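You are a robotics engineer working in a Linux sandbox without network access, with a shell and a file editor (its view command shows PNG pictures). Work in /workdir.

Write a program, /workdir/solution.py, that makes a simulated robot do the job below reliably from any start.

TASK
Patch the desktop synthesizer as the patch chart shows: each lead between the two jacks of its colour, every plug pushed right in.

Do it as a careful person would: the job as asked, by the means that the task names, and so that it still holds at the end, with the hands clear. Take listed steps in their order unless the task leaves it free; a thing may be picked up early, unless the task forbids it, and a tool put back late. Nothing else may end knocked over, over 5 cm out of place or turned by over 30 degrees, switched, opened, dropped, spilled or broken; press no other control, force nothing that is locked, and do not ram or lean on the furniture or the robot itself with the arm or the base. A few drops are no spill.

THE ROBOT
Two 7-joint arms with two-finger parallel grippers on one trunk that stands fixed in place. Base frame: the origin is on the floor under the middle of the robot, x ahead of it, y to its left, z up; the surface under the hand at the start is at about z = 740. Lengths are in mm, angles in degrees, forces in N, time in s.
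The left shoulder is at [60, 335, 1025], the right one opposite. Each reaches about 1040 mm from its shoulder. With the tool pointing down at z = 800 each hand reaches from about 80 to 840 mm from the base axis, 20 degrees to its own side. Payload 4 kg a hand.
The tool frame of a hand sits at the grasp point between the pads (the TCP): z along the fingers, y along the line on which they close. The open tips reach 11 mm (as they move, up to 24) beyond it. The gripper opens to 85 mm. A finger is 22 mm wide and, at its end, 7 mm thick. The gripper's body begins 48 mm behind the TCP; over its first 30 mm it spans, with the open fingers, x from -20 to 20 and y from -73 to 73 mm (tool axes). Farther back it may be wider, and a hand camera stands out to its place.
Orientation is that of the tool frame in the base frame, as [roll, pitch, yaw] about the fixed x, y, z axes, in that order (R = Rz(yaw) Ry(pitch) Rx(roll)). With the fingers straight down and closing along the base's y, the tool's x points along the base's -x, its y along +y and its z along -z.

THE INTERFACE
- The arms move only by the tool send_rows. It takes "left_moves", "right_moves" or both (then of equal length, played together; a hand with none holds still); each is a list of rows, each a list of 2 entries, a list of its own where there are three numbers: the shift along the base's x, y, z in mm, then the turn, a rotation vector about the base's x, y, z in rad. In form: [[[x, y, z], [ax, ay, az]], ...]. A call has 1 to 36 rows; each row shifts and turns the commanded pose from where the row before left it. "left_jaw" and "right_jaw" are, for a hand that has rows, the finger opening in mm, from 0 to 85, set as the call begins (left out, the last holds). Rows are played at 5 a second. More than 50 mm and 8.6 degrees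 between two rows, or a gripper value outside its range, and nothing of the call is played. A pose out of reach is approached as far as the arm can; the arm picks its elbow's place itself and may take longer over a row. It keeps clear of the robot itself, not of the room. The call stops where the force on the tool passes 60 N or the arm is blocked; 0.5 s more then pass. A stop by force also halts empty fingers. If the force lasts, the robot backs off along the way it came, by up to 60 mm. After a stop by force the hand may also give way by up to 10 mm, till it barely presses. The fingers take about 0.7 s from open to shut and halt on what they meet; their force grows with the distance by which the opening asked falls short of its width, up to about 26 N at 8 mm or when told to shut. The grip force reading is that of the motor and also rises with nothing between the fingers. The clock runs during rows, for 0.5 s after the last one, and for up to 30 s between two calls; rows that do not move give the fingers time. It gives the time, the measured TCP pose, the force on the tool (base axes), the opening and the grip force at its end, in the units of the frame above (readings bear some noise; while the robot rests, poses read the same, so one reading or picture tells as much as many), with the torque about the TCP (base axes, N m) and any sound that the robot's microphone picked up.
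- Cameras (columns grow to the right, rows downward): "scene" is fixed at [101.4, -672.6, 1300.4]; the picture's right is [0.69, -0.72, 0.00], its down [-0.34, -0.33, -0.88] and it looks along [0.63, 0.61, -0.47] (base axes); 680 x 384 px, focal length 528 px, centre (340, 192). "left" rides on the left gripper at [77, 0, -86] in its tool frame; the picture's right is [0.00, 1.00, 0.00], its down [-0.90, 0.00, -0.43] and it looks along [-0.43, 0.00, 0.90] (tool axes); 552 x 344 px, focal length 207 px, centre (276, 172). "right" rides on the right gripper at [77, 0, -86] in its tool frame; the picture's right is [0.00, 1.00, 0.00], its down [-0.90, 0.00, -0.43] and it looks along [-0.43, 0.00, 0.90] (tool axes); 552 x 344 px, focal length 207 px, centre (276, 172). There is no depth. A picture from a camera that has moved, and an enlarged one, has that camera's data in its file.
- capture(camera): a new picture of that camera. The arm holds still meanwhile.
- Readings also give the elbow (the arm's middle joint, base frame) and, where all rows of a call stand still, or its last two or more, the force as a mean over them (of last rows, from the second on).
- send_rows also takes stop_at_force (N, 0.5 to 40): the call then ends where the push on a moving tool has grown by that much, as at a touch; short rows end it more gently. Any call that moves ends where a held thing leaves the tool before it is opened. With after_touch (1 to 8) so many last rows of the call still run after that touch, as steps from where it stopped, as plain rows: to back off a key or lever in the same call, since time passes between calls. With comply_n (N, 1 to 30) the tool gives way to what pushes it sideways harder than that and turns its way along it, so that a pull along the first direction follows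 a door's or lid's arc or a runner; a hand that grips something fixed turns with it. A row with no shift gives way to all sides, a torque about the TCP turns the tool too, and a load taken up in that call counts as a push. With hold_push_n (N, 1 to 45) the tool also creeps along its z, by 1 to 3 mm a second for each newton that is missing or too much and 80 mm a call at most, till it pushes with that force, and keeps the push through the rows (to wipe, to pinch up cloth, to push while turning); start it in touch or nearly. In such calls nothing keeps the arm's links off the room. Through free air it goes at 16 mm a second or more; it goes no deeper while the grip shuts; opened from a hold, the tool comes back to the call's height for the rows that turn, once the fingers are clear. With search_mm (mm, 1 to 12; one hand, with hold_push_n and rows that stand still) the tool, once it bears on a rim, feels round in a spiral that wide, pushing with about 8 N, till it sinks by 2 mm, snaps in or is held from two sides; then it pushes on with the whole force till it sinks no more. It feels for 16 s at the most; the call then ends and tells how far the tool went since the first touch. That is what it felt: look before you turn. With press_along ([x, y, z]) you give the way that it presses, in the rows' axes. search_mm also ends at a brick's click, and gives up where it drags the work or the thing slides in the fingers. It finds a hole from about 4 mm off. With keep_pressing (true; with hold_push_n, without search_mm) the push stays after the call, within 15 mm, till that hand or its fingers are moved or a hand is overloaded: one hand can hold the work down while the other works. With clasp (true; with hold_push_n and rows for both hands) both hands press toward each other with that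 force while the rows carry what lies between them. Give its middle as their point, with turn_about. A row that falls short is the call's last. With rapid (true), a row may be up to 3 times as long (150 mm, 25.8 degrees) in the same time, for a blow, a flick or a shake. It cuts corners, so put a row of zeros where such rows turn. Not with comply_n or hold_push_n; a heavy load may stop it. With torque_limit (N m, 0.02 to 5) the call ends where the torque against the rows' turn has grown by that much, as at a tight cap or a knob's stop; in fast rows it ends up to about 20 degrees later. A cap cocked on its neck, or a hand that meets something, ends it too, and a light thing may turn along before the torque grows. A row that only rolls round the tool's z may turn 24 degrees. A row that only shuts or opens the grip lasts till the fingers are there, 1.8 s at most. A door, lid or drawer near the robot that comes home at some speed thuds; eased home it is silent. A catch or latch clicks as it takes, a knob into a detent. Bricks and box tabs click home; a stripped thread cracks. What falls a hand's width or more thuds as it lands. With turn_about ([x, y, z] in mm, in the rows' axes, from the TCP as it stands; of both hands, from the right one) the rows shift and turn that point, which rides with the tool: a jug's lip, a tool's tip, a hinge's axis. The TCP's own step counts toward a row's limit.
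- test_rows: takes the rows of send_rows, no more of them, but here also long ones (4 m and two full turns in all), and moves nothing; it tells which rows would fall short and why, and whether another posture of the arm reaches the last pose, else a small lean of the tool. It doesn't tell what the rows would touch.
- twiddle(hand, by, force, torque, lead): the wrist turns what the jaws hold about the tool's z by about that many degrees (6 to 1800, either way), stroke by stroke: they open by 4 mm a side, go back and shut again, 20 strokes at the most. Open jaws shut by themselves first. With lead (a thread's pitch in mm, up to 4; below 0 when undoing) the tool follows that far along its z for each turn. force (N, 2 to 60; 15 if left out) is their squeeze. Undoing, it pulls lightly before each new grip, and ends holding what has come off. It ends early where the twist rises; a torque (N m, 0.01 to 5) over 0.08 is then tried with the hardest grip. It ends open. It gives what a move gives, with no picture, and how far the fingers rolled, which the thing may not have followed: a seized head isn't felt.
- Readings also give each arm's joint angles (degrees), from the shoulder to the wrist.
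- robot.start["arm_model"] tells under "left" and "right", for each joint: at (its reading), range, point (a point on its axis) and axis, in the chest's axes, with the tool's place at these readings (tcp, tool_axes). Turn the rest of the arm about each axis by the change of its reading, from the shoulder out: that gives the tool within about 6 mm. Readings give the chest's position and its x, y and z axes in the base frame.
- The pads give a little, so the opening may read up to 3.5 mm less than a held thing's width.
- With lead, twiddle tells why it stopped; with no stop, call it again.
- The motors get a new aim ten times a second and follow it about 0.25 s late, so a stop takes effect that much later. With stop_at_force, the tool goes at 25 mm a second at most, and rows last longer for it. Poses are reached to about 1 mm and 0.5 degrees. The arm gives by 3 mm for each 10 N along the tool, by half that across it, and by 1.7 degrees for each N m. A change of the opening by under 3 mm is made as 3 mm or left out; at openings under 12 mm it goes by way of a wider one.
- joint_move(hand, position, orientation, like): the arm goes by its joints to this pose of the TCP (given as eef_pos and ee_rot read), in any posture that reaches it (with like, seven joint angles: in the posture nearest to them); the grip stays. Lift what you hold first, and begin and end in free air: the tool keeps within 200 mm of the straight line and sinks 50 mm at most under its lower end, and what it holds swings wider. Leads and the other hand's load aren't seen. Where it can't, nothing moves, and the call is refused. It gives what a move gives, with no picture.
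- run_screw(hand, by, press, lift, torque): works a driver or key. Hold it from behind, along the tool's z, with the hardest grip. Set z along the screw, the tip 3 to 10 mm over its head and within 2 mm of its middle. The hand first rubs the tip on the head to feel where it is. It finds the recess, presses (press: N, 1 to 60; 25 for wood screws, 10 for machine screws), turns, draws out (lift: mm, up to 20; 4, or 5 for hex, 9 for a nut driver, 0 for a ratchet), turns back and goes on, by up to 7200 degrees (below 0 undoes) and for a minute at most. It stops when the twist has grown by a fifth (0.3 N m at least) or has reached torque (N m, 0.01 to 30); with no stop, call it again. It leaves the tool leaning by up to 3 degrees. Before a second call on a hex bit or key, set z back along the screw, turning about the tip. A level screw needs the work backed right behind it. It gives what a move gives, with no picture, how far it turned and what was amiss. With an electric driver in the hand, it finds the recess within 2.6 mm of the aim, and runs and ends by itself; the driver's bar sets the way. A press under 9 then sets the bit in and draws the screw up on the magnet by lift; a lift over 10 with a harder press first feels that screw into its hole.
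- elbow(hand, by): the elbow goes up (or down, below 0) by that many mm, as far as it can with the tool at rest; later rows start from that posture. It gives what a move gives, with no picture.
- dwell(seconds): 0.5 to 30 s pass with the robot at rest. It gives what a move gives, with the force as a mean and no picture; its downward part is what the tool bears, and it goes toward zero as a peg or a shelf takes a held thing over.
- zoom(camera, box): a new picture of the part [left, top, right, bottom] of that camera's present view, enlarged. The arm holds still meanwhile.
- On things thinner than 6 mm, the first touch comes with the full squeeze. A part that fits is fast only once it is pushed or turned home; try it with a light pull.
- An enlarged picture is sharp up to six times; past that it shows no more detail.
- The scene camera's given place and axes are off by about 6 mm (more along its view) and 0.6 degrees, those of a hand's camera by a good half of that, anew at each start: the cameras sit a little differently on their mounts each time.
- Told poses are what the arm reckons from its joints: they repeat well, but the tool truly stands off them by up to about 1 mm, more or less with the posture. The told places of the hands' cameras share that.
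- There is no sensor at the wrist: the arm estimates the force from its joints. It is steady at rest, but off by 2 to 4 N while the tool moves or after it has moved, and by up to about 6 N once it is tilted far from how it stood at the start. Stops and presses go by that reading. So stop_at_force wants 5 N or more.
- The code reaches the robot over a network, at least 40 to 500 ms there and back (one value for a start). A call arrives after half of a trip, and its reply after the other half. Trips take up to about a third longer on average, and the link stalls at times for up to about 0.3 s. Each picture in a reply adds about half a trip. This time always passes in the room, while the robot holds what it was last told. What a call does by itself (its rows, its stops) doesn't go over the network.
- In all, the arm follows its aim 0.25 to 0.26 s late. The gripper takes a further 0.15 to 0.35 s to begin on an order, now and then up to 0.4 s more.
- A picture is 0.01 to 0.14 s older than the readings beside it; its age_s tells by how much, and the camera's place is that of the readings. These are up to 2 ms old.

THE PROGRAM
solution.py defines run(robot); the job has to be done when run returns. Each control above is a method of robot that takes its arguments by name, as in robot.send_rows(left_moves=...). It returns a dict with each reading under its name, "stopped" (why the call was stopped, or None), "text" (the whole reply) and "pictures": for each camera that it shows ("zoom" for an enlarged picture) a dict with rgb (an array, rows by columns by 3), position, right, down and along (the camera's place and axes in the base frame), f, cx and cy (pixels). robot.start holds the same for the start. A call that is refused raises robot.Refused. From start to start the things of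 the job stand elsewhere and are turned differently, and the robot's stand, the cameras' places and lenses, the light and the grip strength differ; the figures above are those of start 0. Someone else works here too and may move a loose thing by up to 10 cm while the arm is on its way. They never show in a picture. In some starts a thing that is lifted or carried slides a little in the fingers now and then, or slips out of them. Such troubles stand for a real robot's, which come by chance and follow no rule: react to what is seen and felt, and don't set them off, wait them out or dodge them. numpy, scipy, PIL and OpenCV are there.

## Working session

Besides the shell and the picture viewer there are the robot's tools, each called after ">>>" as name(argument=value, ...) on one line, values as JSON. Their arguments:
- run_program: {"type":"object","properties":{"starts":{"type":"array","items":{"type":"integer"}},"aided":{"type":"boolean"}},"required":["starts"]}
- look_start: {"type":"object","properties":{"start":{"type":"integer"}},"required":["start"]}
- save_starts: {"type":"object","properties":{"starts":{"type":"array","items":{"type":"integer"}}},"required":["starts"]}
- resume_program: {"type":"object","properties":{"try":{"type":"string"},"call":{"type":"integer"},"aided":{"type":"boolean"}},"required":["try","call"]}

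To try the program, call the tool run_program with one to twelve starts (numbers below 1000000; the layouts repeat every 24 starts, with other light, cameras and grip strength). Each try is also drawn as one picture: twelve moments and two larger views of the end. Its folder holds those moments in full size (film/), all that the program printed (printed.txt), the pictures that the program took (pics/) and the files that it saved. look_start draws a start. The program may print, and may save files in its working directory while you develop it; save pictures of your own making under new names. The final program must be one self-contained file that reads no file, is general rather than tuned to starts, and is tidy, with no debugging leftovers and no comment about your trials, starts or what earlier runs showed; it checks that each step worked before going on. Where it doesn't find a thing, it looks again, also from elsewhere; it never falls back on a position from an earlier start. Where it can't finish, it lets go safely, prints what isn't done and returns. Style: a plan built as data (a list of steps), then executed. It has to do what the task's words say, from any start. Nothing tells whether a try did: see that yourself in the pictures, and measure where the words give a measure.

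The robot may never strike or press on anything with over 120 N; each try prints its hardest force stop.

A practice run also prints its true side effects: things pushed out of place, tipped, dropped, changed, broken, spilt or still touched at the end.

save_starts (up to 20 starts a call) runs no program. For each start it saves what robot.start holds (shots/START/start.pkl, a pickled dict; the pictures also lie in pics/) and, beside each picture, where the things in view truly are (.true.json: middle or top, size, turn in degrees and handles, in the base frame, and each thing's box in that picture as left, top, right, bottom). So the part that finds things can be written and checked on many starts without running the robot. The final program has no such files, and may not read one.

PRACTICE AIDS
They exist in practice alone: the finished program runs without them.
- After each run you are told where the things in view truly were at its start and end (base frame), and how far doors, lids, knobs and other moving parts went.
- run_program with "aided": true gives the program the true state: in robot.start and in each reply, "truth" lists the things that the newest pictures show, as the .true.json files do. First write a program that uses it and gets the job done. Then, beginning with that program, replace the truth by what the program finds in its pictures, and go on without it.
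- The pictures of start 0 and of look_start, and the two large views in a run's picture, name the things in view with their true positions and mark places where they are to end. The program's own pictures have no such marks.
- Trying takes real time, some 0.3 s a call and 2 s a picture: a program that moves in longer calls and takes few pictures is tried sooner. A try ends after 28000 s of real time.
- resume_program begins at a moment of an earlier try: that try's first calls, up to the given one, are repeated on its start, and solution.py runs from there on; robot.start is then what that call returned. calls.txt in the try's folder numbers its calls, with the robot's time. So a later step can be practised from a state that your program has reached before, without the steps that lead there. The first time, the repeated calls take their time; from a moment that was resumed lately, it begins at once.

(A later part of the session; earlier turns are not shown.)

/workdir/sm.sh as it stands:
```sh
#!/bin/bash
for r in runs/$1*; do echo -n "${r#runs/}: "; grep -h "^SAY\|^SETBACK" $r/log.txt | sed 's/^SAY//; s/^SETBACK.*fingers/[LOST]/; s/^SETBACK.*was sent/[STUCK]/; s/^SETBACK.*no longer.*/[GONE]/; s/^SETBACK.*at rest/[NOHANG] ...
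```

>>> run_program(starts=[240,241,243,244,245,247,248,249,250,251,252,253])

```text
start 240: the program ran to its end; ended at 1262 s after 639 calls; force stops 0; side effects: none; picture: runs/051_start240/film.png
truly, at the start (base frame, mm): red synth lead middle [660.0, -328.0, 756.0]; red patch plug middle [640.0, -220.0, 760.0], turned -178.0 degrees; red patch plug middle [678.0, -220.0, 760.0], turned 0.0 degrees; blue synth lead middle [730.0, 365.0, 756.0]; blue patch plug middle [712.0, 256.0, 760.0], turned 178.0 degrees; blue patch plug middle [750.0, 257.0, 760.0], turned 2.0 degrees; yellow synth lead middle [812.0, -327.0, 756.0]; yellow patch plug middle [792.0, -219.0, 760.0], turned -178.0 degrees; yellow patch plug middle [830.0, -219.0, 760.0], turned 0.0 degrees; green synth lead middle [578.0, 363.0, 756.0]; green patch plug middle [560.0, 255.0, 760.0], turned 178.0 degrees; green patch plug middle [598.0, 255.0, 760.0], turned 3.0 degrees; orange synth lead middle [806.0, 365.0, 756.0]; orange patch plug middle [788.0, 257.0, 760.0], turned 179.0 degrees; orange patch plug middle [826.0, 257.0, 760.0], turned 3.0 degrees; purple synth lead middle [736.0, -328.0, 756.0]
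truly, at the end (base frame, mm): red synth lead middle [688.0, 26.0, 828.0]; red patch plug middle [683.0, -35.0, 809.0], turned 20.0 degrees; red patch plug middle [634.0, 105.0, 809.0], turned 176.0 degrees; blue synth lead middle [693.0, -35.0, 835.0]; blue patch plug middle [684.0, -105.0, 809.0], turned -176.0 degrees; blue patch plug middle [635.0, -35.0, 809.0], turned -21.0 degrees; yellow synth lead middle [699.0, 96.0, 823.0]; yellow patch plug middle [682.0, 106.0, 809.0], turned 0.0 degrees; yellow patch plug middle [634.0, 140.0, 809.0], turned -176.0 degrees; green synth lead middle [689.0, 109.0, 855.0]; green patch plug middle [683.0, 36.0, 809.0], turned -178.0 degrees; green patch plug middle [634.0, 175.0, 809.0], turned -19.0 degrees; orange synth lead middle [703.0, 11.0, 848.0]; orange patch plug middle [635.0, 35.0, 809.0], turned 1.0 degrees; orange patch plug middle [684.0, -69.0, 809.0], turned 179.0 degrees; purple synth lead middle [693.0, -74.0, 830.0]
Setback: the white plug did not go into its jack
Setback: the white plug did not go into its jack
Setback: the hanging white plug was not seen at rest
Setback: the hanging white plug was not seen at rest
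Setback: a plug of the white lead is not in the fingers
Setback: the white plug did not go into its jack
Setback: the pink plug did not go into its jack
Setback: the pink plug did not go into its jack
Setback: the pink plug did not go into its jack
Setback: a hand did not get where it was sent
Setback: a plug of the pink lead is not in the fingers
Setback: the pink plug did not go into its jack
Not done: white, pink

start 241: the program ran to its end; ended at 1204 s after 534 calls; force stops 0; side effects: none; picture: runs/051_start241/film.png
truly, at the start (base frame, mm): red synth lead middle [657.0, -328.0, 756.0]; red patch plug middle [638.0, -220.0, 760.0], turned -179.0 degrees; red patch plug middle [676.0, -220.0, 760.0], turned -1.0 degrees; blue synth lead middle [733.0, 365.0, 756.0]; blue patch plug middle [714.0, 257.0, 760.0], turned 178.0 degrees; blue patch plug middle [752.0, 257.0, 760.0], turned 1.0 degrees; yellow synth lead middle [809.0, -328.0, 756.0]; yellow patch plug middle [790.0, -220.0, 760.0], turned -179.0 degrees; yellow patch plug middle [828.0, -220.0, 760.0], turned -1.0 degrees; green synth lead middle [581.0, 365.0, 756.0]; green patch plug middle [562.0, 257.0, 760.0], turned 177.0 degrees; green patch plug middle [600.0, 257.0, 760.0], turned 2.0 degrees; orange synth lead middle [809.0, 365.0, 756.0]; orange patch plug middle [790.0, 257.0, 760.0], turned 178.0 degrees; orange patch plug middle [828.0, 257.0, 760.0], turned 2.0 degrees; purple synth lead middle [733.0, -328.0, 756.0]
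truly, at the end (base frame, mm): red synth lead middle [689.0, 39.0, 831.0]; red patch plug middle [683.0, -34.0, 809.0], turned 42.0 degrees; red patch plug middle [635.0, 106.0, 809.0], turned 145.0 degrees; blue synth lead middle [686.0, -46.0, 833.0]; blue patch plug middle [683.0, -104.0, 809.0], turned -179.0 degrees; blue patch plug middle [635.0, -34.0, 809.0], turned -21.0 degrees; yellow synth lead middle [701.0, 108.0, 830.0]; yellow patch plug middle [683.0, 106.0, 809.0], turned 42.0 degrees; yellow patch plug middle [635.0, 141.0, 809.0], turned 156.0 degrees; green synth lead middle [702.0, 118.0, 851.0]; green patch plug middle [683.0, 36.0, 809.0], turned 178.0 degrees; green patch plug middle [635.0, 176.0, 809.0], turned -22.0 degrees; orange synth lead middle [701.0, 12.0, 848.0]; orange patch plug middle [635.0, 36.0, 809.0], turned 1.0 degrees; orange patch plug middle [683.0, -69.0, 809.0], turned 180.0 degrees; purple synth lead middle [696.0, -77.0, 831.0]
Setback: the pink plug did not go into its jack
Setback: the pink plug did not go into its jack
Setback: the pink plug did not go into its jack
Setback: the pink plug did not go into its jack
Setback: the pink plug did not go into its jack
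Setback: the pink plug did not go into its jack
Not done: pink

start 243: the program ran to its end; ended at 1067 s after 477 calls; force stops 0; side effects: patch pink a on the floor; patch pink b on the floor; picture: runs/051_start243/film.png
truly, at the start (base frame, mm): red synth lead middle [644.0, -259.0, 756.0]; red patch plug middle [626.0, -150.0, 760.0], turned -179.0 degrees; red patch plug middle [664.0, -150.0, 760.0], turned -1.0 degrees; blue synth lead middle [724.0, 434.0, 756.0]; blue patch plug middle [705.0, 325.0, 760.0], turned 177.0 degrees; blue patch plug middle [742.0, 325.0, 760.0], turned 1.0 degrees; yellow synth lead middle [796.0, -259.0, 756.0]; yellow patch plug middle [778.0, -151.0, 760.0], turned -179.0 degrees; yellow patch plug middle [816.0, -151.0, 760.0], turned -1.0 degrees; green synth lead middle [572.0, 434.0, 756.0]; green patch plug middle [553.0, 326.0, 760.0], turned 177.0 degrees; green patch plug middle [590.0, 326.0, 760.0], turned 2.0 degrees; orange synth lead middle [800.0, 433.0, 756.0]; orange patch plug middle [781.0, 325.0, 760.0], turned 178.0 degrees; orange patch plug middle [818.0, 325.0, 760.0], turned 2.0 degrees; purple synth lead middle [720.0, -259.0, 756.0]
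truly, at the end (base frame, mm): red synth lead middle [679.0, 102.0, 831.0]; red patch plug middle [672.0, 35.0, 809.0], turned 38.0 degrees; red patch plug middle [624.0, 175.0, 809.0], turned 169.0 degrees; blue synth lead middle [683.0, 33.0, 834.0]; blue patch plug middle [671.0, -35.0, 809.0], turned -176.0 degrees; blue patch plug middle [624.0, 35.0, 809.0], turned -21.0 degrees; yellow synth lead middle [697.0, 184.0, 831.0]; yellow patch plug middle [672.0, 175.0, 809.0], turned 18.0 degrees; yellow patch plug middle [625.0, 210.0, 809.0], turned -170.0 degrees; green synth lead middle [686.0, 186.0, 855.0]; green patch plug middle [672.0, 105.0, 809.0], turned -172.0 degrees; green patch plug middle [625.0, 245.0, 809.0], turned -23.0 degrees; orange synth lead middle [692.0, 77.0, 849.0]; orange patch plug middle [624.0, 105.0, 809.0], turned -19.0 degrees; orange patch plug middle [672.0, 0.0, 809.0], turned -178.0 degrees; purple synth lead middle [678.0, -13.0, 829.0]
Setback: the pink plug did not go into its jack
Setback: the pink plug did not go into its jack
Setback: the pink plug did not go into its jack
Setback: the pink plug did not go into its jack
Setback: a plug of the pink lead is not in the fingers
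Setback: a plug of the pink lead is not in the fingers
Not done: pink

start 244: the program ran to its end; ended at 682 s after 329 calls; force stops 0; side effects: none; picture: runs/051_start244/film.png
truly, at the start (base frame, mm): red synth lead middle [654.0, -218.0, 756.0]; red patch plug middle [636.0, -109.0, 760.0], turned -179.0 degrees; red patch plug middle [674.0, -110.0, 760.0], turned -1.0 degrees; blue synth lead middle [737.0, 474.0, 756.0]; blue patch plug middle [717.0, 366.0, 760.0], turned 177.0 degrees; blue patch plug middle [755.0, 366.0, 760.0], turned 1.0 degrees; yellow synth lead middle [806.0, -219.0, 756.0]; yellow patch plug middle [788.0, -111.0, 760.0], turned -179.0 degrees; yellow patch plug middle [826.0, -111.0, 760.0], turned -1.0 degrees; green synth lead middle [585.0, 476.0, 756.0]; green patch plug middle [565.0, 368.0, 760.0], turned 177.0 degrees; green patch plug middle [603.0, 367.0, 760.0], turned 2.0 degrees; orange synth lead middle [813.0, 473.0, 756.0]; orange patch plug middle [793.0, 365.0, 760.0], turned 178.0 degrees; orange patch plug middle [831.0, 365.0, 760.0], turned 1.0 degrees; purple synth lead middle [730.0, -218.0, 756.0]
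truly, at the end (base frame, mm): red synth lead middle [693.0, 137.0, 831.0]; red patch plug middle [682.0, 76.0, 809.0], turned 17.0 degrees; red patch plug middle [636.0, 216.0, 809.0], turned -179.0 degrees; blue synth lead middle [706.0, 70.0, 858.0]; blue patch plug middle [682.0, 6.0, 809.0], turned -137.0 degrees; blue patch plug middle [634.0, 76.0, 809.0], turned -25.0 degrees; yellow synth lead middle [698.0, 198.0, 833.0]; yellow patch plug middle [684.0, 216.0, 809.0], turned 18.0 degrees; yellow patch plug middle [636.0, 251.0, 809.0], turned 156.0 degrees; green synth lead middle [712.0, 232.0, 856.0]; green patch plug middle [683.0, 146.0, 809.0], turned -177.0 degrees; green patch plug middle [637.0, 286.0, 809.0], turned -21.0 degrees; orange synth lead middle [704.0, 110.0, 857.0]; orange patch plug middle [635.0, 146.0, 809.0], turned -34.0 degrees; orange patch plug middle [682.0, 41.0, 809.0], turned -149.0 degrees; purple synth lead middle [689.0, 30.0, 828.0]
All leads are patched.

start 245: the program ran to its end; ended at 1077 s after 551 calls; force stops 0; side effects: none; picture: runs/051_start245/film.png
truly, at the start (base frame, mm): red synth lead middle [648.0, -310.0, 756.0]; red patch plug middle [629.0, -202.0, 760.0], turned -179.0 degrees; red patch plug middle [667.0, -202.0, 760.0], turned -1.0 degrees; blue synth lead middle [724.0, 382.0, 756.0]; blue patch plug middle [705.0, 274.0, 760.0], turned 178.0 degrees; blue patch plug middle [743.0, 274.0, 760.0], turned 1.0 degrees; yellow synth lead middle [800.0, -310.0, 756.0]; yellow patch plug middle [781.0, -202.0, 760.0], turned -179.0 degrees; yellow patch plug middle [819.0, -202.0, 760.0], turned -1.0 degrees; green synth lead middle [572.0, 382.0, 756.0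]; green patch plug middle [553.0, 274.0, 760.0], turned 177.0 degrees; green patch plug middle [591.0, 274.0, 760.0], turned 2.0 degrees; orange synth lead middle [800.0, 382.0, 756.0]; orange patch plug middle [781.0, 274.0, 760.0], turned 178.0 degrees; orange patch plug middle [819.0, 274.0, 760.0], turned 2.0 degrees; purple synth lead middle [724.0, -310.0, 756.0]
truly, at the end (base frame, mm): red synth lead middle [678.0, 49.0, 831.0]; red patch plug middle [674.0, -16.0, 809.0], turned 21.0 degrees; red patch plug middle [626.0, 124.0, 809.0], turned 175.0 degrees; blue synth lead middle [690.0, -32.0, 842.0]; blue patch plug middle [674.0, -87.0, 809.0], turned -180.0 degrees; blue patch plug middle [626.0, -16.0, 809.0], turned -15.0 degrees; yellow synth lead middle [691.0, 116.0, 835.0]; yellow patch plug middle [674.0, 124.0, 809.0], turned 18.0 degrees; yellow patch plug middle [626.0, 159.0, 809.0], turned 167.0 degrees; green synth lead middle [687.0, 130.0, 850.0]; green patch plug middle [674.0, 54.0, 809.0], turned 177.0 degrees; green patch plug middle [626.0, 194.0, 809.0], turned -19.0 degrees; orange synth lead middle [689.0, 27.0, 848.0]; orange patch plug middle [626.0, 54.0, 809.0], turned -31.0 degrees; orange patch plug middle [674.0, -51.0, 809.0], turned -141.0 degrees; purple synth lead middle [683.0, -57.0, 831.0]
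Setback: the pink plug did not go into its jack
Setback: the pink plug did not go into its jack
Setback: the pink plug did not go into its jack
Setback: the pink plug did not go into its jack
Setback: a plug of the pink lead is not in the fingers
Setback: a plug of the pink lead is not in the fingers
Not done: pink

start 247: the program ran to its end; ended at 791 s after 411 calls; force stops 0; side effects: none; picture: runs/051_start247/film.png
truly, at the start (base frame, mm): red synth lead middle [667.0, -307.0, 756.0]; red patch plug middle [647.0, -199.0, 760.0], turned -178.0 degrees; red patch plug middle [685.0, -199.0, 760.0], turned 0.0 degrees; blue synth lead middle [736.0, 386.0, 756.0]; blue patch plug middle [718.0, 278.0, 760.0], turned 178.0 degrees; blue patch plug middle [756.0, 278.0, 760.0], turned 2.0 degrees; yellow synth lead middle [819.0, -305.0, 756.0]; yellow patch plug middle [799.0, -197.0, 760.0], turned -178.0 degrees; yellow patch plug middle [837.0, -197.0, 760.0], turned 0.0 degrees; green synth lead middle [584.0, 385.0, 756.0]; green patch plug middle [566.0, 276.0, 760.0], turned 178.0 degrees; green patch plug middle [604.0, 277.0, 760.0], turned 3.0 degrees; orange synth lead middle [812.0, 387.0, 756.0]; orange patch plug middle [794.0, 279.0, 760.0], turned 179.0 degrees; orange patch plug middle [832.0, 279.0, 760.0], turned 3.0 degrees; purple synth lead middle [743.0, -306.0, 756.0]
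truly, at the end (base frame, mm): red synth lead middle [695.0, 50.0, 832.0]; red patch plug middle [690.0, -13.0, 809.0], turned 17.0 degrees; red patch plug middle [640.0, 126.0, 809.0], turned 177.0 degrees; blue synth lead middle [706.0, -14.0, 835.0]; blue patch plug middle [691.0, -83.0, 809.0], turned -151.0 degrees; blue patch plug middle [642.0, -13.0, 809.0], turned -21.0 degrees; yellow synth lead middle [704.0, 128.0, 834.0]; yellow patch plug middle [688.0, 127.0, 809.0], turned 23.0 degrees; yellow patch plug middle [640.0, 162.0, 809.0], turned 170.0 degrees; green synth lead middle [715.0, 141.0, 857.0]; green patch plug middle [689.0, 57.0, 809.0], turned 178.0 degrees; green patch plug middle [640.0, 196.0, 809.0], turned -22.0 degrees; orange synth lead middle [711.0, 31.0, 856.0]; orange patch plug middle [641.0, 56.0, 809.0], turned -22.0 degrees; orange patch plug middle [690.0, -48.0, 809.0], turned 177.0 degrees; purple synth lead middle [704.0, -58.0, 829.0]
Setback: a plug of the pink lead is not in the fingers
All leads are patched.

start 248: the program ran to its end; ended at 988 s after 487 calls; force stops 0; side effects: patch white a on the floor; patch white b on the floor; picture: runs/051_start248/film.png
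truly, at the start (base frame, mm): red synth lead middle [648.0, -125.0, 756.0]; red patch plug middle [634.0, -17.0, 760.0], turned 179.0 degrees; red patch plug middle [672.0, -18.0, 760.0], turned -3.0 degrees; blue synth lead middle [754.0, 563.0, 756.0]; blue patch plug middle [731.0, 456.0, 760.0], turned 175.0 degrees; blue patch plug middle [769.0, 454.0, 760.0], turned -1.0 degrees; yellow synth lead middle [800.0, -132.0, 756.0]; yellow patch plug middle [786.0, -23.0, 760.0], turned 179.0 degrees; yellow patch plug middle [824.0, -25.0, 760.0], turned -3.0 degrees; green synth lead middle [603.0, 570.0, 756.0]; green patch plug middle [579.0, 462.0, 760.0], turned 175.0 degrees; green patch plug middle [617.0, 461.0, 760.0], turned 0.0 degrees; orange synth lead middle [830.0, 560.0, 756.0]; orange patch plug middle [807.0, 452.0, 760.0], turned 176.0 degrees; orange patch plug middle [845.0, 451.0, 760.0], turned 0.0 degrees; purple synth lead middle [724.0, -129.0, 756.0]
truly, at the end (base frame, mm): red synth lead middle [688.0, 228.0, 834.0]; red patch plug middle [683.0, 163.0, 809.0], turned 22.0 degrees; red patch plug middle [636.0, 304.0, 809.0], turned 160.0 degrees; blue synth lead middle [709.0, 153.0, 864.0]; blue patch plug middle [682.0, 93.0, 809.0], turned -144.0 degrees; blue patch plug middle [635.0, 164.0, 809.0], turned -41.0 degrees; yellow synth lead middle [709.0, 320.0, 839.0]; yellow patch plug middle [684.0, 303.0, 809.0], turned 47.0 degrees; yellow patch plug middle [636.0, 339.0, 809.0], turned -173.0 degrees; green synth lead middle [713.0, 316.0, 859.0]; green patch plug middle [683.0, 233.0, 809.0], turned 178.0 degrees; green patch plug middle [637.0, 374.0, 809.0], turned -19.0 degrees; orange synth lead middle [665.0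, 162.0, 842.0]; orange patch plug middle [635.0, 234.0, 809.0], turned -133.0 degrees; orange patch plug middle [683.0, 128.0, 809.0], turned 177.0 degrees; purple synth lead middle [694.0, 120.0, 830.0]
Setback: the white plug did not go into its jack
Setback: the white plug did not go into its jack
Setback: the hanging white plug was not seen at rest
Setback: the hanging white plug was not seen at rest
Setback: the hanging white plug was not seen at rest
Setback: the hanging white plug was not seen at rest
Setback: the orange plug did not go into its jack
Not done: white

start 249: the program crashed; ended at 894 s after 453 calls; force stops 0; side effects: patch orange lead is still touched; patch orange a does not stay where it was left; picture: runs/051_start249/film.png
truly, at the start (base frame, mm): red synth lead middle [663.0, -301.0, 756.0]; red patch plug middle [644.0, -193.0, 760.0], turned -179.0 degrees; red patch plug middle [681.0, -193.0, 760.0], turned -1.0 degrees; blue synth lead middle [738.0, 392.0, 756.0]; blue patch plug middle [719.0, 283.0, 760.0], turned 179.0 degrees; blue patch plug middle [757.0, 283.0, 760.0], turned 1.0 degrees; yellow synth lead middle [815.0, -301.0, 756.0]; yellow patch plug middle [796.0, -193.0, 760.0], turned -179.0 degrees; yellow patch plug middle [833.0, -192.0, 760.0], turned -1.0 degrees; green synth lead middle [586.0, 392.0, 756.0]; green patch plug middle [567.0, 283.0, 760.0], turned 179.0 degrees; green patch plug middle [605.0, 283.0, 760.0], turned 1.0 degrees; orange synth lead middle [814.0, 392.0, 756.0]; orange patch plug middle [795.0, 284.0, 760.0], turned 179.0 degrees; orange patch plug middle [833.0, 284.0, 760.0], turned 1.0 degrees; purple synth lead middle [739.0, -301.0, 756.0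]
truly, at the end (base frame, mm): red synth lead middle [694.0, 58.0, 836.0]; red patch plug middle [688.0, -7.0, 809.0], turned 20.0 degrees; red patch plug middle [640.0, 133.0, 809.0], turned -176.0 degrees; blue synth lead middle [717.0, 487.0, 745.0]; blue patch plug middle [521.0, 481.0, 748.0], turned 60.0 degrees; blue patch plug middle [903.0, 452.0, 746.0], turned -125.0 degrees; yellow synth lead middle [702.0, 116.0, 835.0]; yellow patch plug middle [688.0, 133.0, 809.0], turned 22.0 degrees; yellow patch plug middle [640.0, 168.0, 809.0], turned 149.0 degrees; green synth lead middle [716.0, 145.0, 873.0]; green patch plug middle [688.0, 63.0, 809.0], turned 178.0 degrees; green patch plug middle [640.0, 203.0, 809.0], turned -33.0 degrees; orange synth lead middle [559.0, -256.0, 906.0]; orange patch plug middle [629.0, -286.0, 761.0], turned 84.0 degrees; orange patch plug middle [531.0, -243.0, 1000.0], turned 93.0 degrees; purple synth lead middle [696.0, -47.0, 829.0]
Setback: the white plug did not go into its jack
Setback: the hanging white plug was not seen at rest
Setback: a plug of the white lead is not in the fingers
Setback: a plug of the white lead is not in the fingers
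Setback: a plug of the white lead is not in the fingers
Setback: a plug of the white lead is not in the fingers
Setback: the blue plug is no longer where it was seen
Setback: the orange plug is no longer where it was seen
Setback: the orange plug is no longer where it was seen
Setback: a plug of the orange lead is not in the fingers
Setback: a hand did not get where it was sent
Setback: a plug of the orange lead is not in the fingers
Setback: a plug of the orange lead is not in the fingers
Traceback (most recent call last):
  File "solution.py", line 1218, in run
    if execute(job, plan):
       ~~~~~~~^^^^^^^^^^^
  File "solution.py", line 1199, in execute
    checkpoint(job, [(action, *arguments)])  #dev
    ~~~~~~~~~~^^^^^^^^^^^^^^^^^^^^^^^^^^^^^
  File "solution.py", line 1262, in checkpoint
    if time.time() - _T0 > 3400: finish(); raise RuntimeError('dev time limit')
                                           ^^^^^^^^^^^^^^^^^^^^^^^^^^^^^^^^^^^^
RuntimeError: dev time limit

start 250: the program ran to its end; ended at 618 s after 331 calls; force stops 0; side effects: none; picture: runs/051_start250/film.png
truly, at the start (base frame, mm): red synth lead middle [658.0, -226.0, 756.0]; red patch plug middle [638.0, -118.0, 760.0], turned -178.0 degrees; red patch plug middle [676.0, -118.0, 760.0], turned 0.0 degrees; blue synth lead middle [726.0, 467.0, 756.0]; blue patch plug middle [709.0, 359.0, 760.0], turned 178.0 degrees; blue patch plug middle [747.0, 359.0, 760.0], turned 2.0 degrees; yellow synth lead middle [810.0, -224.0, 756.0]; yellow patch plug middle [790.0, -116.0, 760.0], turned -178.0 degrees; yellow patch plug middle [828.0, -116.0, 760.0], turned 0.0 degrees; green synth lead middle [574.0, 465.0, 756.0]; green patch plug middle [557.0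, 357.0, 760.0], turned 178.0 degrees; green patch plug middle [595.0, 357.0, 760.0], turned 3.0 degrees; orange synth lead middle [802.0, 468.0, 756.0]; orange patch plug middle [785.0, 360.0, 760.0], turned 179.0 degrees; orange patch plug middle [823.0, 360.0, 760.0], turned 3.0 degrees; purple synth lead middle [734.0, -225.0, 756.0]
truly, at the end (base frame, mm): red synth lead middle [686.0, 132.0, 835.0]; red patch plug middle [681.0, 68.0, 809.0], turned 41.0 degrees; red patch plug middle [631.0, 207.0, 809.0], turned -179.0 degrees; blue synth lead middle [691.0, 59.0, 844.0]; blue patch plug middle [682.0, -2.0, 809.0], turned -179.0 degrees; blue patch plug middle [633.0, 67.0, 809.0], turned -32.0 degrees; yellow synth lead middle [697.0, 196.0, 830.0]; yellow patch plug middle [679.0, 208.0, 810.0], turned -4.0 degrees; yellow patch plug middle [631.0, 242.0, 809.0], turned -175.0 degrees; green synth lead middle [708.0, 222.0, 862.0]; green patch plug middle [680.0, 138.0, 809.0], turned 178.0 degrees; green patch plug middle [631.0, 277.0, 809.0], turned -17.0 degrees; orange synth lead middle [700.0, 114.0, 858.0]; orange patch plug middle [632.0, 137.0, 809.0], turned 1.0 degrees; orange patch plug middle [681.0, 33.0, 809.0], turned -170.0 degrees; purple synth lead middle [688.0, 23.0, 828.0]
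All leads are patched.

start 251: the program ran to its end; ended at 980 s after 512 calls; force stops 0; side effects: none; picture: runs/051_start251/film.png
truly, at the start (base frame, mm): red synth lead middle [661.0, -314.0, 756.0]; red patch plug middle [638.0, -206.0, 760.0], turned -176.0 degrees; red patch plug middle [675.0, -205.0, 760.0], turned 1.0 degrees; blue synth lead middle [711.0, 381.0, 756.0]; blue patch plug middle [696.0, 273.0, 760.0], turned 180.0 degrees; blue patch plug middle [734.0, 274.0, 760.0], turned 4.0 degrees; yellow synth lead middle [812.0, -308.0, 756.0]; yellow patch plug middle [789.0, -200.0, 760.0], turned -177.0 degrees; yellow patch plug middle [827.0, -199.0, 760.0], turned 1.0 degrees; green synth lead middle [559.0, 376.0, 756.0]; green patch plug middle [544.0, 267.0, 760.0], turned 180.0 degrees; green patch plug middle [582.0, 268.0, 760.0], turned 5.0 degrees; orange synth lead middle [787.0, 384.0, 756.0]; orange patch plug middle [772.0, 275.0, 760.0], turned -179.0 degrees; orange patch plug middle [810.0, 277.0, 760.0], turned 4.0 degrees; purple synth lead middle [737.0, -311.0, 756.0]
truly, at the end (base frame, mm): red synth lead middle [680.0, 43.0, 831.0]; red patch plug middle [675.0, -19.0, 809.0], turned 19.0 degrees; red patch plug middle [622.0, 119.0, 809.0], turned 173.0 degrees; blue synth lead middle [687.0, -21.0, 834.0]; blue patch plug middle [678.0, -89.0, 809.0], turned -177.0 degrees; blue patch plug middle [628.0, -21.0, 809.0], turned -20.0 degrees; yellow synth lead middle [691.0, 120.0, 834.0]; yellow patch plug middle [670.0, 121.0, 809.0], turned 23.0 degrees; yellow patch plug middle [621.0, 154.0, 809.0], turned -179.0 degrees; green synth lead middle [684.0, 131.0, 854.0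]; green patch plug middle [673.0, 51.0, 809.0], turned -170.0 degrees; green patch plug middle [620.0, 189.0, 809.0], turned -25.0 degrees; orange synth lead middle [694.0, 24.0, 849.0]; orange patch plug middle [625.0, 49.0, 809.0], turned -18.0 degrees; orange patch plug middle [677.0, -54.0, 809.0], turned -166.0 degrees; purple synth lead middle [686.0, -59.0, 830.0]
Setback: the pink plug did not go into its jack
Setback: the pink plug did not go into its jack
Setback: a plug of the pink lead is not in the fingers
Setback: the pink plug did not go into its jack
Setback: a plug of the pink lead is not in the fingers
Setback: the pink plug did not go into its jack
Not done: pink

start 252: the program ran to its end; ended at 1240 s after 542 calls; force stops 0; side effects: none; picture: runs/051_start252/film.png
truly, at the start (base frame, mm): red synth lead middle [649.0, -312.0, 756.0]; red patch plug middle [629.0, -204.0, 760.0], turned -178.0 degrees; red patch plug middle [667.0, -204.0, 760.0], turned 0.0 degrees; blue synth lead middle [721.0, 381.0, 756.0]; blue patch plug middle [703.0, 272.0, 760.0], turned 178.0 degrees; blue patch plug middle [741.0, 272.0, 760.0], turned 2.0 degrees; yellow synth lead middle [801.0, -312.0, 756.0]; yellow patch plug middle [781.0, -204.0, 760.0], turned -178.0 degrees; yellow patch plug middle [819.0, -203.0, 760.0], turned -1.0 degrees; green synth lead middle [569.0, 380.0, 756.0]; green patch plug middle [551.0, 271.0, 760.0], turned 178.0 degrees; green patch plug middle [589.0, 272.0, 760.0], turned 3.0 degrees; orange synth lead middle [797.0, 381.0, 756.0]; orange patch plug middle [779.0, 273.0, 760.0], turned 179.0 degrees; orange patch plug middle [817.0, 273.0, 760.0], turned 2.0 degrees; purple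 synth lead middle [725.0, -312.0, 756.0]
truly, at the end (base frame, mm): red synth lead middle [685.0, 48.0, 832.0]; red patch plug middle [673.0, -19.0, 809.0], turned 21.0 degrees; red patch plug middle [624.0, 121.0, 809.0], turned 173.0 degrees; blue synth lead middle [685.0, -19.0, 834.0]; blue patch plug middle [673.0, -89.0, 809.0], turned -154.0 degrees; blue patch plug middle [625.0, -19.0, 809.0], turned -21.0 degrees; yellow synth lead middle [687.0, 114.0, 833.0]; yellow patch plug middle [672.0, 122.0, 809.0], turned 22.0 degrees; yellow patch plug middle [624.0, 156.0, 809.0], turned 158.0 degrees; green synth lead middle [701.0, 131.0, 865.0]; green patch plug middle [673.0, 51.0, 809.0], turned -180.0 degrees; green patch plug middle [624.0, 191.0, 809.0], turned -20.0 degrees; orange synth lead middle [693.0, 24.0, 855.0]; orange patch plug middle [625.0, 51.0, 809.0], turned -21.0 degrees; orange patch plug middle [673.0, -53.0, 809.0], turned -160.0 degrees; purple synth lead middle [685.0, -62.0, 829.0]
Setback: the pink plug did not go into its jack
Setback: the pink plug did not go into its jack
Setback: a plug of the pink lead is not in the fingers
Setback: the pink plug did not go into its jack
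Setback: the pink plug did not go into its jack
Setback: the pink plug did not go into its jack
Not done: pink

start 253: the program ran to its end; ended at 615 s after 331 calls; force stops 0; side effects: none; picture: runs/051_start253/film.png
truly, at the start (base frame, mm): red synth lead middle [663.0, -334.0, 756.0]; red patch plug middle [642.0, -226.0, 760.0], turned -178.0 degrees; red patch plug middle [680.0, -226.0, 760.0], turned 0.0 degrees; blue synth lead middle [727.0, 360.0, 756.0]; blue patch plug middle [710.0, 251.0, 760.0], turned 179.0 degrees; blue patch plug middle [748.0, 252.0, 760.0], turned 2.0 degrees; yellow synth lead middle [815.0, -332.0, 756.0]; yellow patch plug middle [794.0, -224.0, 760.0], turned -178.0 degrees; yellow patch plug middle [832.0, -223.0, 760.0], turned 0.0 degrees; green synth lead middle [575.0, 357.0, 756.0]; green patch plug middle [558.0, 249.0, 760.0], turned 178.0 degrees; green patch plug middle [596.0, 249.0, 760.0], turned 3.0 degrees; orange synth lead middle [803.0, 361.0, 756.0]; orange patch plug middle [786.0, 252.0, 760.0], turned 179.0 degrees; orange patch plug middle [824.0, 253.0, 760.0], turned 3.0 degrees; purple synth lead middle [739.0, -333.0, 756.0]
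truly, at the end (base frame, mm): red synth lead middle [693.0, 23.0, 831.0]; red patch plug middle [684.0, -40.0, 809.0], turned 19.0 degrees; red patch plug middle [633.0, 99.0, 809.0], turned -177.0 degrees; blue synth lead middle [697.0, -46.0, 844.0]; blue patch plug middle [685.0, -110.0, 809.0], turned -159.0 degrees; blue patch plug middle [636.0, -41.0, 809.0], turned -18.0 degrees; yellow synth lead middle [697.0, 87.0, 834.0]; yellow patch plug middle [681.0, 100.0, 809.0], turned 39.0 degrees; yellow patch plug middle [633.0, 134.0, 809.0], turned 155.0 degrees; green synth lead middle [709.0, 115.0, 865.0]; green patch plug middle [683.0, 30.0, 809.0], turned -174.0 degrees; green patch plug middle [632.0, 169.0, 809.0], turned -19.0 degrees; orange synth lead middle [705.0, 3.0, 860.0]; orange patch plug middle [635.0, 29.0, 809.0], turned -20.0 degrees; orange patch plug middle [684.0, -75.0, 809.0], turned -159.0 degrees; purple synth lead middle [695.0, -81.0, 829.0]
All leads are patched.
```

```bash
cd /workdir; ./sm.sh 051 1000
```

```text
051_start240:  yel 9 pS1 h0.7 RE px0 px-1 h0.3 yer 9 pS4 h1.7 RE px0 px0 h2.5 AGAIN -18 0 POP yer 9 pS3 h-0.4 pul 8 pS2 h-0.1 pur 11 pS4 h-0.9 rel 9 pS2 h0.0 rer 10 pS2 h-0.8 whr 10 pS2 h-0.5 whl 9 px7 px5 h? [NOHOLE] UNPLUG 3 POP whr 8 pS1 h-0.1 whl 20 [NOHOLE] UNPLUG 3 POP [NOHANG] [NOHANG] [LOST] whr 9 pS2 h-0.5 whl 20 [NOHOLE] THUD grl 4 10 pS-5 h0.1 grr 9 pS1 h-0.6 pir 9 pS3 h-0.5 pil 2 3 2 3 6 3 3 5 3 5 5 3 2 3 3 [NOHOLE] pil 6 px6 px5 h8.6 [NOHOLE] UNPLUG 9 POP pir 9 pS0 h-0.4 pil -4 -4 -4 -4 -4 -4 -4 -4 -4 -4 -3 -3 -3 -3 -3 [NOHOLE] THUD [STUCK] UNPLUG 9 POP [LOST] pir 9 pS2 h-0.5 pil 2 3 5 7 px2 px0 h? [NOHOLE] THUD bll 3 11 pS1 h-0.1 blr 8 pS0 h-0.6 orl 3 11 pS2 h0.0 orr 9 pS0 h-0.3 

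051_start241:  yel 5 pS-7 h0.4 yer 10 pS3 h0.1 pul 7 pS0 h-0.1 pur 10 pS1 h-0.2 rel 9 pS1 h-0.2 rer 8 pS-4 h-0.3 whr 11 pS2 h-0.5 whl 6 pS-4 h-0.3 grl 10 pS2 h-0.5 grr 8 pS-2 h-0.3 pir 7 pS1 h0.2 pil 1 0 4 3 1 4 1 1 1 1 1 5 1 2 1 [NOHOLE] pil 2 1 2 2 2 2 2 2 4 3 5 4 5 5 6 [NOHOLE] UNPLUG 9 POP pir 8 pS3 h0.1 pil -7 -7 -6 -7 -6 -6 -6 -6 -5 -6 -6 -6 -5 -6 -5 [NOHOLE] pil -6 -6 -5 -6 -6 -6 -5 -6 -5 -6 -6 -6 -5 -5 -5 [NOHOLE] UNPLUG 9 POP pir 9 pS0 h0.1 pil -3 -3 -3 -4 -3 -3 -3 -4 -2 -4 -3 -3 -2 -3 -2 [NOHOLE] pil -3 -3 -3 -4 -3 -3 -3 -4 -2 -4 -3 -4 -2 -3 -2 [NOHOLE] bll 10 pS1 h-0.5 blr 8 pS2 h-0.2 orl 9 pS4 h-0.4 orr 8 pS2 h0.0 RESEAT 18 h0.0 

051_start243:  yel 1 5 0 9 pS5 h0.0 yer 9 pS3 h-0.5 pul 1 9 pS1 h-0.8 pur 10 pS4 h-0.9 rel 1 9 pS2 h-1.0 rer 9 pS4 h-0.6 whr 11 pS2 h-0.5 whl 0 8 pS2 h-0.5 CAUGHT 80 grl 3 10 pS-2 h-0.7 grr 8 pS2 h-0.5 pir 9 pS5 h-0.1 pil 3 5 2 4 6 3 3 3 3 5 3 3 3 3 3 [NOHOLE] pil 4 5 3 4 5 3 3 2 3 4 3 4 3 3 3 [NOHOLE] UNPLUG 9 POP pir 9 pS3 h-0.3 pil 0 -1 2 1 0 1 2 0 1 1 1 1 1 3 1 [NOHOLE] pil 1 1 1 1 1 1 1 1 1 1 1 1 2 1 1 [NOHOLE] UNPLUG 9 POP [LOST] [LOST] THUD bll 10 pS1 h-0.8 blr 8 pS2 h-0.3 orl 9 pS2 h-0.7 orr 7 pS3 h-0.6 

051_start244:  yel 9 pS3 h0.2 yer 8 px8 pS1 h0.1 pul 9 pS3 h-0.2 pur 10 pS4 h0.3 rel 0 0 7 pS2 h0.1 rer 10 pS3 h0.0 whr 10 pS4 h0.0 whl 0 0 7 pS1 h0.4 grl 12 pS4 h0.0 grr 8 pS5 h0.2 pir 9 pS5 h-0.1 pil 9 px2 pS-1 h0.3 bll 2 1 3 2 11 pS5 h-0.2 blr 8 pS4 h0.0 orl 10 pS4 h-0.3 orr 5 pS0 h0.1 

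051_start245:  yel 8 pS2 h0.2 yer 8 pS0 h-0.3 pul 6 pS-3 h0.1 pur 11 pS2 h-0.4 rel 7 pS2 h0.2 rer 9 pS-1 h0.0 whr 10 pS2 h0.0 whl 5 pS-2 h-0.2 grl 9 pS4 h-0.3 grr 8 pS1 h-0.4 pir 0 0 8 pS0 h0.6 pil 1 0 4 1 0 2 1 0 1 0 1 5 1 2 1 [NOHOLE] pil 1 1 1 2 2 2 2 1 2 2 2 2 2 2 2 [NOHOLE] UNPLUG 9 POP pir 5 pS-6 h0.7 RE px-1 px-3 h6.3 AGAIN -18 0 POP pir 2 9 px8 pS-1 h0.0 pil 6 px9 px7 h? [NOHOLE] UNPLUG 9 POP pir 9 pS1 h0.0 pil -1 -1 1 -1 0 0 0 0 1 0 1 1 2 1 2 [NOHOLE] UNPLUG 9 POP [LOST] pir 9 pS2 h-0.3 pil 10 px8 px4 h-3.9 h2.3 RE px1 px2 h9.2 AGAIN -18 0 [LOST] bll 9 pS2 h-0.4 blr 8 pS2 h0.2 orl 9 pS4 h0.1 orr 1 8 px7 pS2 h0.0 

051_start247:  yel 1 8 pS0 h-0.7 yer 9 pS4 h-0.4 pul 8 pS-1 h-0.4 pur 11 pS4 h-0.6 rel 0 7 pS0 h-0.8 rer 10 pS4 h-0.8 whr 10 pS4 h-0.3 whl 5 pS-5 h-0.2 grl 10 pS-1 h-0.4 grr 1 9 pS4 h-0.6 pir -1 -1 3 0 0 0 1 2 4 4 6 px0 px1 h-1.3 h? RE [LOST] pir 7 pS3 h-0.5 pil 3 8 px3 pS-1 h-0.1 bll 12 pS0 h-1.2 blr 8 pS4 h-0.9 orl 10 pS1 h-0.6 orr 7 px8 px7 h7.1 h7.4 RE px4 px5 h7.3 AGAIN -18 0 orr 9 px8 px4 h7.0 h7.3 RE px5 px5 h7.2 AGAIN 20 0 orr 4 0 5 0 8 pS0 h-0.8 

051_start248:  yel 10 pS0 h-0.1 yer 10 pS2 h-0.1 pul 9 pS3 h-0.3 pur 11 pS2 h-0.2 rel 8 pS-2 h0.0 rer 10 pS4 h0.0 whr 9 pS1 h0.3 whl 8 px11 px-3 h? [NOHOLE] UNPLUG 3 POP whr 8 pS2 h0.1 whl 21 [NOHOLE] UNPLUG 3 CAUGHT 38 CAUGHT 41 CAUGHT 40 POP [NOHANG] [NOHANG] [NOHANG] [NOHANG] THUD SYNTH [-6. -3.] 2.1 grl 11 pS0 h0.0 grr 9 pS2 h-0.2 pir 9 pS3 h-0.2 pil 10 pS3 h-0.1 bll 9 pS1 h-0.1 blr 8 pS0 h0.1 orl 0 0 1 1 1 2 2 2 3 4 4 6 px4 px-2 h? [NOHOLE] orl 8 pS1 h-0.3 orr 8 pS2 h0.2 

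051_start249:  yel 9 pS4 h0.0 yer 9 pS0 h-0.2 pul 8 pS4 h-0.5 pur 10 pS2 h-0.3 rel 8 pS5 h0.5 rer 10 pS3 h-0.2 whr 2 2 9 pS0 h0.3 whl 7 px10 px11 h? [NOHOLE] UNPLUG 3 POP [NOHANG] [LOST] [LOST] [LOST] [LOST] grl 12 pS4 h0.2 grr 0 -1 6 px5 pS-2 h0.2 pir 8 pS1 h0.0 pil 10 pS2 h0.0 [GONE] [GONE] [GONE] [LOST] [STUCK] CAUGHT -24 [LOST] [LOST] 

051_start250:  yel 7 pS2 h0.0 yer 8 px2 pS-4 h1.7 RE px-1 px0 h-0.3 pul 8 pS3 h-0.2 pur 3 11 pS0 h-0.5 rel 9 pS3 h0.2 rer 10 pS-2 h-0.3 whr 9 pS0 h-0.5 whl 0 8 pS2 h-0.1 grl 11 pS3 h-0.3 grr 9 pS2 h-0.6 pir -1 7 pS1 h-0.3 pil 8 pS3 h-0.1 bll 9 pS5 h-0.6 blr 9 pS1 h-0.5 orl 7 pS0 h-0.3 orr 8 pS1 h-0.5 

051_start251:  yel 9 pS2 h0.1 yer 8 px5 pS1 h0.1 pul 0 8 pS0 h-0.5 pur 9 pS3 h-0.2 rel 2 8 pS2 h-0.4 rer 10 pS2 h-0.4 whr 9 pS4 h-0.4 whl 9 pS2 h0.0 grl 9 pS0 h-0.5 grr 8 pS2 h-0.2 pir 0 8 pS4 h-0.4 pil 2 1 5 1 2 4 1 1 1 1 1 4 1 3 1 [NOHOLE] pil 4 1 4 4 2 3 2 1 1 2 2 4 2 2 2 [NOHOLE] UNPLUG 9 POP [LOST] pir 0 8 pS2 h0.1 pil -2 0 0 1 0 0 0 0 1 0 1 0 1 1 2 [NOHOLE] UNPLUG 9 POP [LOST] pir 8 pS3 h-0.2 pil 1 1 1 0 1 -1 1 -1 1 -1 -1 0 0 2 0 [NOHOLE] THUD bll 9 pS0 h-0.7 blr 0 -1 4 -1 0 8 pS4 h-0.2 orl 10 pS1 h-0.4 orr 7 pS1 h-0.1 

051_start252:  yel 8 pS2 h0.2 yer 10 pS4 h-0.3 pul 9 pS3 h-0.2 pur 11 pS6 h-0.5 rel 9 pS2 h-0.2 rer 5 pS0 h-0.5 whr 11 pS7 h-0.2 whl 1 0 9 pS2 h0.1 grl 12 pS1 h-0.3 grr 9 pS6 h-0.4 pir 2 9 pS4 h-0.2 pil 5 3 6 3 4 3 6 3 4 3 3 4 4 5 5 [NOHOLE] pil 5 px7 px2 h? [NOHOLE] UNPLUG 9 POP pir 8 pS4 h-0.3 pil 5 px4 px-2 h-2.8 h? RE px0 px0 h? AGAIN -18 0 [LOST] UNPLUG 9 POP pir 8 pS5 h-0.3 CAUGHT 80 pil -6 -5 -5 -5 -5 -5 -5 -6 -4 -5 -6 -5 -5 -4 -4 [NOHOLE] UNPLUG 9 POP pir 9 pS7 h-0.1 pil -5 -6 -5 -6 -6 -5 -5 -7 -5 -6 -6 -5 -5 -5 -5 [NOHOLE] pil -5 -6 -5 -5 -5 -5 -5 -6 -5 -6 -5 -5 -5 -4 -5 [NOHOLE] THUD bll 12 pS1 h-0.5 blr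 2 8 pS6 h-0.4 orl 12 pS2 h-0.4 orr 8 pS7 h-0.5 

051_start253:  yel 9 pS3 h-0.3 yer 9 pS3 h0.0 pul 9 pS1 h-0.2 pur 11 pS2 h-0.2 rel 8 pS1 h-0.2 rer 10 pS4 h-0.3 whr 12 pS0 h0.3 whl 2 0 9 pS4 h0.0 grl 12 pS1 h-0.4 grr 9 pS2 h-0.4 pir 0 0 8 pS2 h0.1 pil 7 px6 pS2 h1.4 RE px3 px1 h0.0 bll 12 pS5 h-0.1 blr 9 pS1 h-0.6 orl 11 pS2 h-0.4 orr 8 pS1 h-0.2 
```

```bash
cd /workdir && sed -n '/===== plug_in pink 13/,/===== pick blue/p' runs/051_start241/log.txt | grep -v '!!\|^call' | cut -c1-150 | sed 's/R [0-9.]* //' | awk 'NR<26 || /=====|pic/' | head -70
```

```text
===== plug_in pink 13
   t 495.7 l [666.7, 77.5, 853.6] [-179.7, 34.9, 160.2] F [-0.8, -2.1, 1.1] w 11.7 q [4, 45, -30, 98, 79, 21, 109]
  pic 78 left real 1118
   t 499.1 l [667.8, 77.7, 842.0] [-179.9, 35.5, 160.5] F [1.6, -3.1, 1.6] w 11.7 q [6, 46, -27, 98, 85, 19, 102]
SAY  pil 1
   t 501.8 l [664.3, 76.2, 842.9] [179.7, 34.8, 159.4] F [0.4, -1.9, 2.3] w 11.7 q [6, 46, -28, 98, 82, 20, 106]
SAY 0
   t 505.1 l [667.8, 77.1, 839.1] [-179.5, 34.8, 160.1] F [-1.0, -2.7, 0.8] w 11.7 q [6, 46, -28, 98, 82, 19, 105]
SAY 4
   t 508.4 l [666.8, 77.2, 840.7] [179.6, 35.3, 159.8] F [0.0, -2.5, 1.7] w 11.7 q [7, 46, -26, 98, 84, 19, 103]
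SAY 3
   t 511.5 l [666.1, 79.6, 842.2] [179.9, 34.5, 160.0] F [-1.1, -2.5, 0.0] w 11.7 q [6, 46, -28, 98, 80, 20, 107]
SAY 1
   t 514.8 l [667.8, 76.9, 839.4] [-179.6, 35.2, 160.3] F [-0.4, -0.7, 0.7] w 11.7 q [7, 46, -26, 98, 83, 18, 103]
SAY 4
   t 517.8 l [666.9, 79.2, 841.9] [179.8, 35.5, 159.9] F [-1.2, -1.2, 0.8] w 11.7 q [7, 45, -25, 99, 84, 18, 102]
SAY 1
   t 521.0 l [664.2, 78.0, 842.3] [179.8, 34.7, 159.9] F [-0.8, -0.3, 1.9] w 11.7 q [7, 45, -27, 98, 81, 19, 105]
SAY 1
   t 524.4 l [669.7, 78.3, 841.9] [-179.9, 35.3, 160.3] F [0.3, -0.4, -1.5] w 11.7 q [7, 45, -26, 98, 82, 18, 104]
SAY 1
   t 527.5 l [664.6, 75.3, 842.4] [-179.7, 34.6, 159.9] F [-0.2, -2.2, 1.3] w 11.7 q [6, 45, -27, 98, 80, 19, 107]
SAY 1
   t 530.3 l [664.7, 79.4, 842.3] [179.9, 34.8, 159.7] F [0.7, -1.1, 2.2] w 11.7 q [7, 45, -26, 98, 81, 18, 106]
SAY 1
===== plug_in pink 13
  pic 79 left real 1364
  pic 80 right real 1365
  pic 81 left real 1376
===== unplug pink 9
===== make_ready pink
  pic 82 left real 1697
  pic 83 right real 1698
  pic 84 left real 1701
  pic 85 right real 1702
  pic 86 left real 1716
  pic 87 right real 1717
===== plug_in pink 9
  pic 88 right real 1727
  pic 89 right real 1749
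===== plug_in pink 13
  pic 90 left real 1765
  pic 91 right real 1766
  pic 92 left real 1778
===== plug_in pink 13
  pic 93 left real 1995
  pic 94 right real 1996
  pic 95 left real 2007
===== unplug pink 9
===== make_ready pink
  pic 96 left real 2290
  pic 97 right real 2291
  pic 98 left real 2294
  pic 99 right real 2294
  pic 100 left real 2298
  pic 101 right real 2299
  pic 102 left real 2302
  pic 103 right real 2303
  pic 104 left real 2305
  pic 105 right real 2306
  pic 106 left real 2319
  pic 107 right real 2321
===== plug_in pink 9
  pic 108 right real 2329
  pic 109 right real 2350
===== plug_in pink 13
  pic 110 left real 2376
  pic 111 right real 2377
  pic 112 left real 2392
===== plug_in pink 13
```

```bash
cd /workdir && sed -n '/===== plug_in white 10/,/===== unplug/p' runs/051_start240/log.txt | grep -v '!! stopped in\|^call' | cut -c1-150 | sed 's/R [0-9.]* //' | head -34; for s in 248 249; do sed -n '/===== plug_in white 10/,/===== unplug/p' runs/051_start$s/log.txt | grep -v '!! stopped in\|^call' | cut -c1-150 | sed 's/R [0-9.]* //' | head -11; done
```

```text
===== plug_in white 10
   t 351.8 l [670.5, 179.8, 858.3] [-180.0, 39.1, 160.2] F [-1.1, 0.2, -0.3] w 10.5 q [15, 38, 6, 108, 64, -10, 121]
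  pic 60 left real 817
   t 355.4 l [671.2, 179.8, 839.8] [-179.9, 39.0, 160.2] F [-2.3, 1.5, 0.1] w 10.5 q [19, 40, 12, 108, 59, -14, 124]
SAY  whl 9
   t 357.5 l [671.2, 179.8, 839.6] [-180.0, 39.3, 160.1] F [-3.5, 1.9, 7.2] w 10.5 q [20, 40, 13, 109, 58, -15, 125]
SAY px7
   t 359.7 l [673.3, 179.3, 838.4] [-180.0, 39.5, 160.1] F [-1.1, 0.7, 5.0] w 10.5 q [20, 41, 14, 109, 58, -16, 125]
SAY px5
   t 360.6 l [670.9, 180.3, 838.8] [-179.9, 39.0, 160.2] F [-2.6, 0.0, -1.8] w 10.5 q [19, 40, 12, 109, 59, -15, 124]
  pic 61 left real 849
SAY h?
   t 362.9 l [671.4, 180.6, 865.3] [180.0, 39.1, 159.7] F [-1.4, 0.3, -1.1] w 10.5 q [13, 37, 4, 108, 69, -9, 118]
   t 368.1 l [670.3, 179.9, 977.2] [-179.9, 39.1, 159.7] F [-1.8, 1.1, -1.0] w 10.5 q [-21, 35, -49, 100, 58, 25, 140]
SETBACK the white plug did not go into its jack
   t 369.4 r [539.0, -258.8, 1019.4] [180.0, 25.0, 179.9] F [0.4, 4.0, -1.3] w 20.1 q [-40, 24, -71, 105, 45, 51, 131]
===== unplug white 3
===== plug_in white 10
  pic 70 left real 1039
  pic 71 right real 1040
settle [0, 7, 8, 10, 11, 13, 14, 15, 17, 18, 4, 6, 7, 8, 9, 14, 15, 17, 18]
follow (array([ 0.27, -0.13,  0.  ]), np.float64(-0.02292901600599956))
   t 437.3 l [674.0, 178.9, 860.7] [-180.0, 29.2, 159.8] F [-2.0, -0.3, 0.5] w 9.9 q [-12, 46, -40, 96, 59, 26, 140]
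  pic 72 left real 1051
   t 441.2 l [674.2, 178.2, 830.9] [-180.0, 29.7, 160.3] F [-1.7, -0.3, 0.1] w 9.9 q [-9, 47, -33, 98, 64, 20, 133]
SAY  whl 20
   t 443.7 l [674.4, 179.9, 867.0] [180.0, 29.2, 159.9] F [-2.8, 0.9, -0.5] w 9.9 q [-13, 45, -40, 96, 58, 27, 141]
   t 448.9 l [673.8, 178.5, 980.6] [180.0, 29.2, 159.9] F [-1.5, -0.1, -1.4] w 9.9 q [-19, 39, -53, 87, 46, 43, 153]
SETBACK the white plug did not go into its jack
   t 450.2 r [538.8, -259.1, 1020.0] [-179.7, 25.0, -179.9] F [1.5, 2.3, -1.0] w 20.1 q [-40, 24, -71, 105, 44, 51, 132]
===== unplug white 3
===== plug_in white 10
  pic 119 left real 1404
  pic 120 right real 1406
===== plug_in white 10
   t 316.5 l [683.1, 380.0, 858.0] [180.0, 39.3, 160.1] F [-1.9, 0.2, 0.7] w 10.9 q [-54, 68, -76, 102, 94, 38, 144]
  pic 56 left real 696
   t 320.1 l [683.6, 379.9, 840.2] [180.0, 39.3, 160.1] F [-2.3, -0.4, -0.2] w 10.4 q [-54, 70, -74, 103, 98, 37, 141]
SAY  whl 8
   t 322.2 l [683.6, 379.7, 839.9] [179.7, 39.3, 159.7] F [-4.7, 0.3, 10.8] w 10.9 q [-54, 69, -74, 103, 98, 36, 141]
SAY px11
   t 324.2 l [682.8, 379.6, 833.3] [179.9, 39.0, 159.8] F [-2.0, 2.0, -3.2] w 10.4 q [-54, 69, -73, 103, 98, 35, 141]
SAY px-3
   t 325.1 l [682.7, 379.7, 840.3] [179.9, 39.0, 159.9] F [-2.4, 0.7, -2.1] w 10.4 q [-54, 69, -73, 103, 96, 36, 142]
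  pic 57 left real 732
===== plug_in white 10
   t 314.6 l [675.5, 207.5, 857.9] [179.8, 41.5, 159.8] F [-0.5, 0.8, 1.7] w 10.4 q [15, 38, 11, 110, 57, -17, 130]
  pic 56 left real 698
   t 318.1 l [676.1, 207.3, 840.6] [179.9, 41.5, 159.8] F [-1.9, 1.7, 2.9] w 10.4 q [17, 41, 14, 111, 54, -20, 133]
SAY  whl 7
   t 320.2 l [676.1, 207.4, 840.3] [179.8, 41.8, 159.7] F [-3.6, 1.7, 10.5] w 10.4 q [17, 41, 15, 111, 53, -21, 133]
SAY px10
   t 322.2 l [676.3, 207.3, 840.4] [179.8, 41.7, 159.7] F [-3.0, 2.3, 11.2] w 10.4 q [17, 41, 15, 111, 53, -21, 133]
SAY px11
   t 323.0 l [676.4, 207.4, 840.6] [179.9, 41.5, 159.8] F [-0.9, 1.3, 2.2] w 10.4 q [17, 41, 14, 111, 54, -20, 132]
  pic 57 left real 725
```

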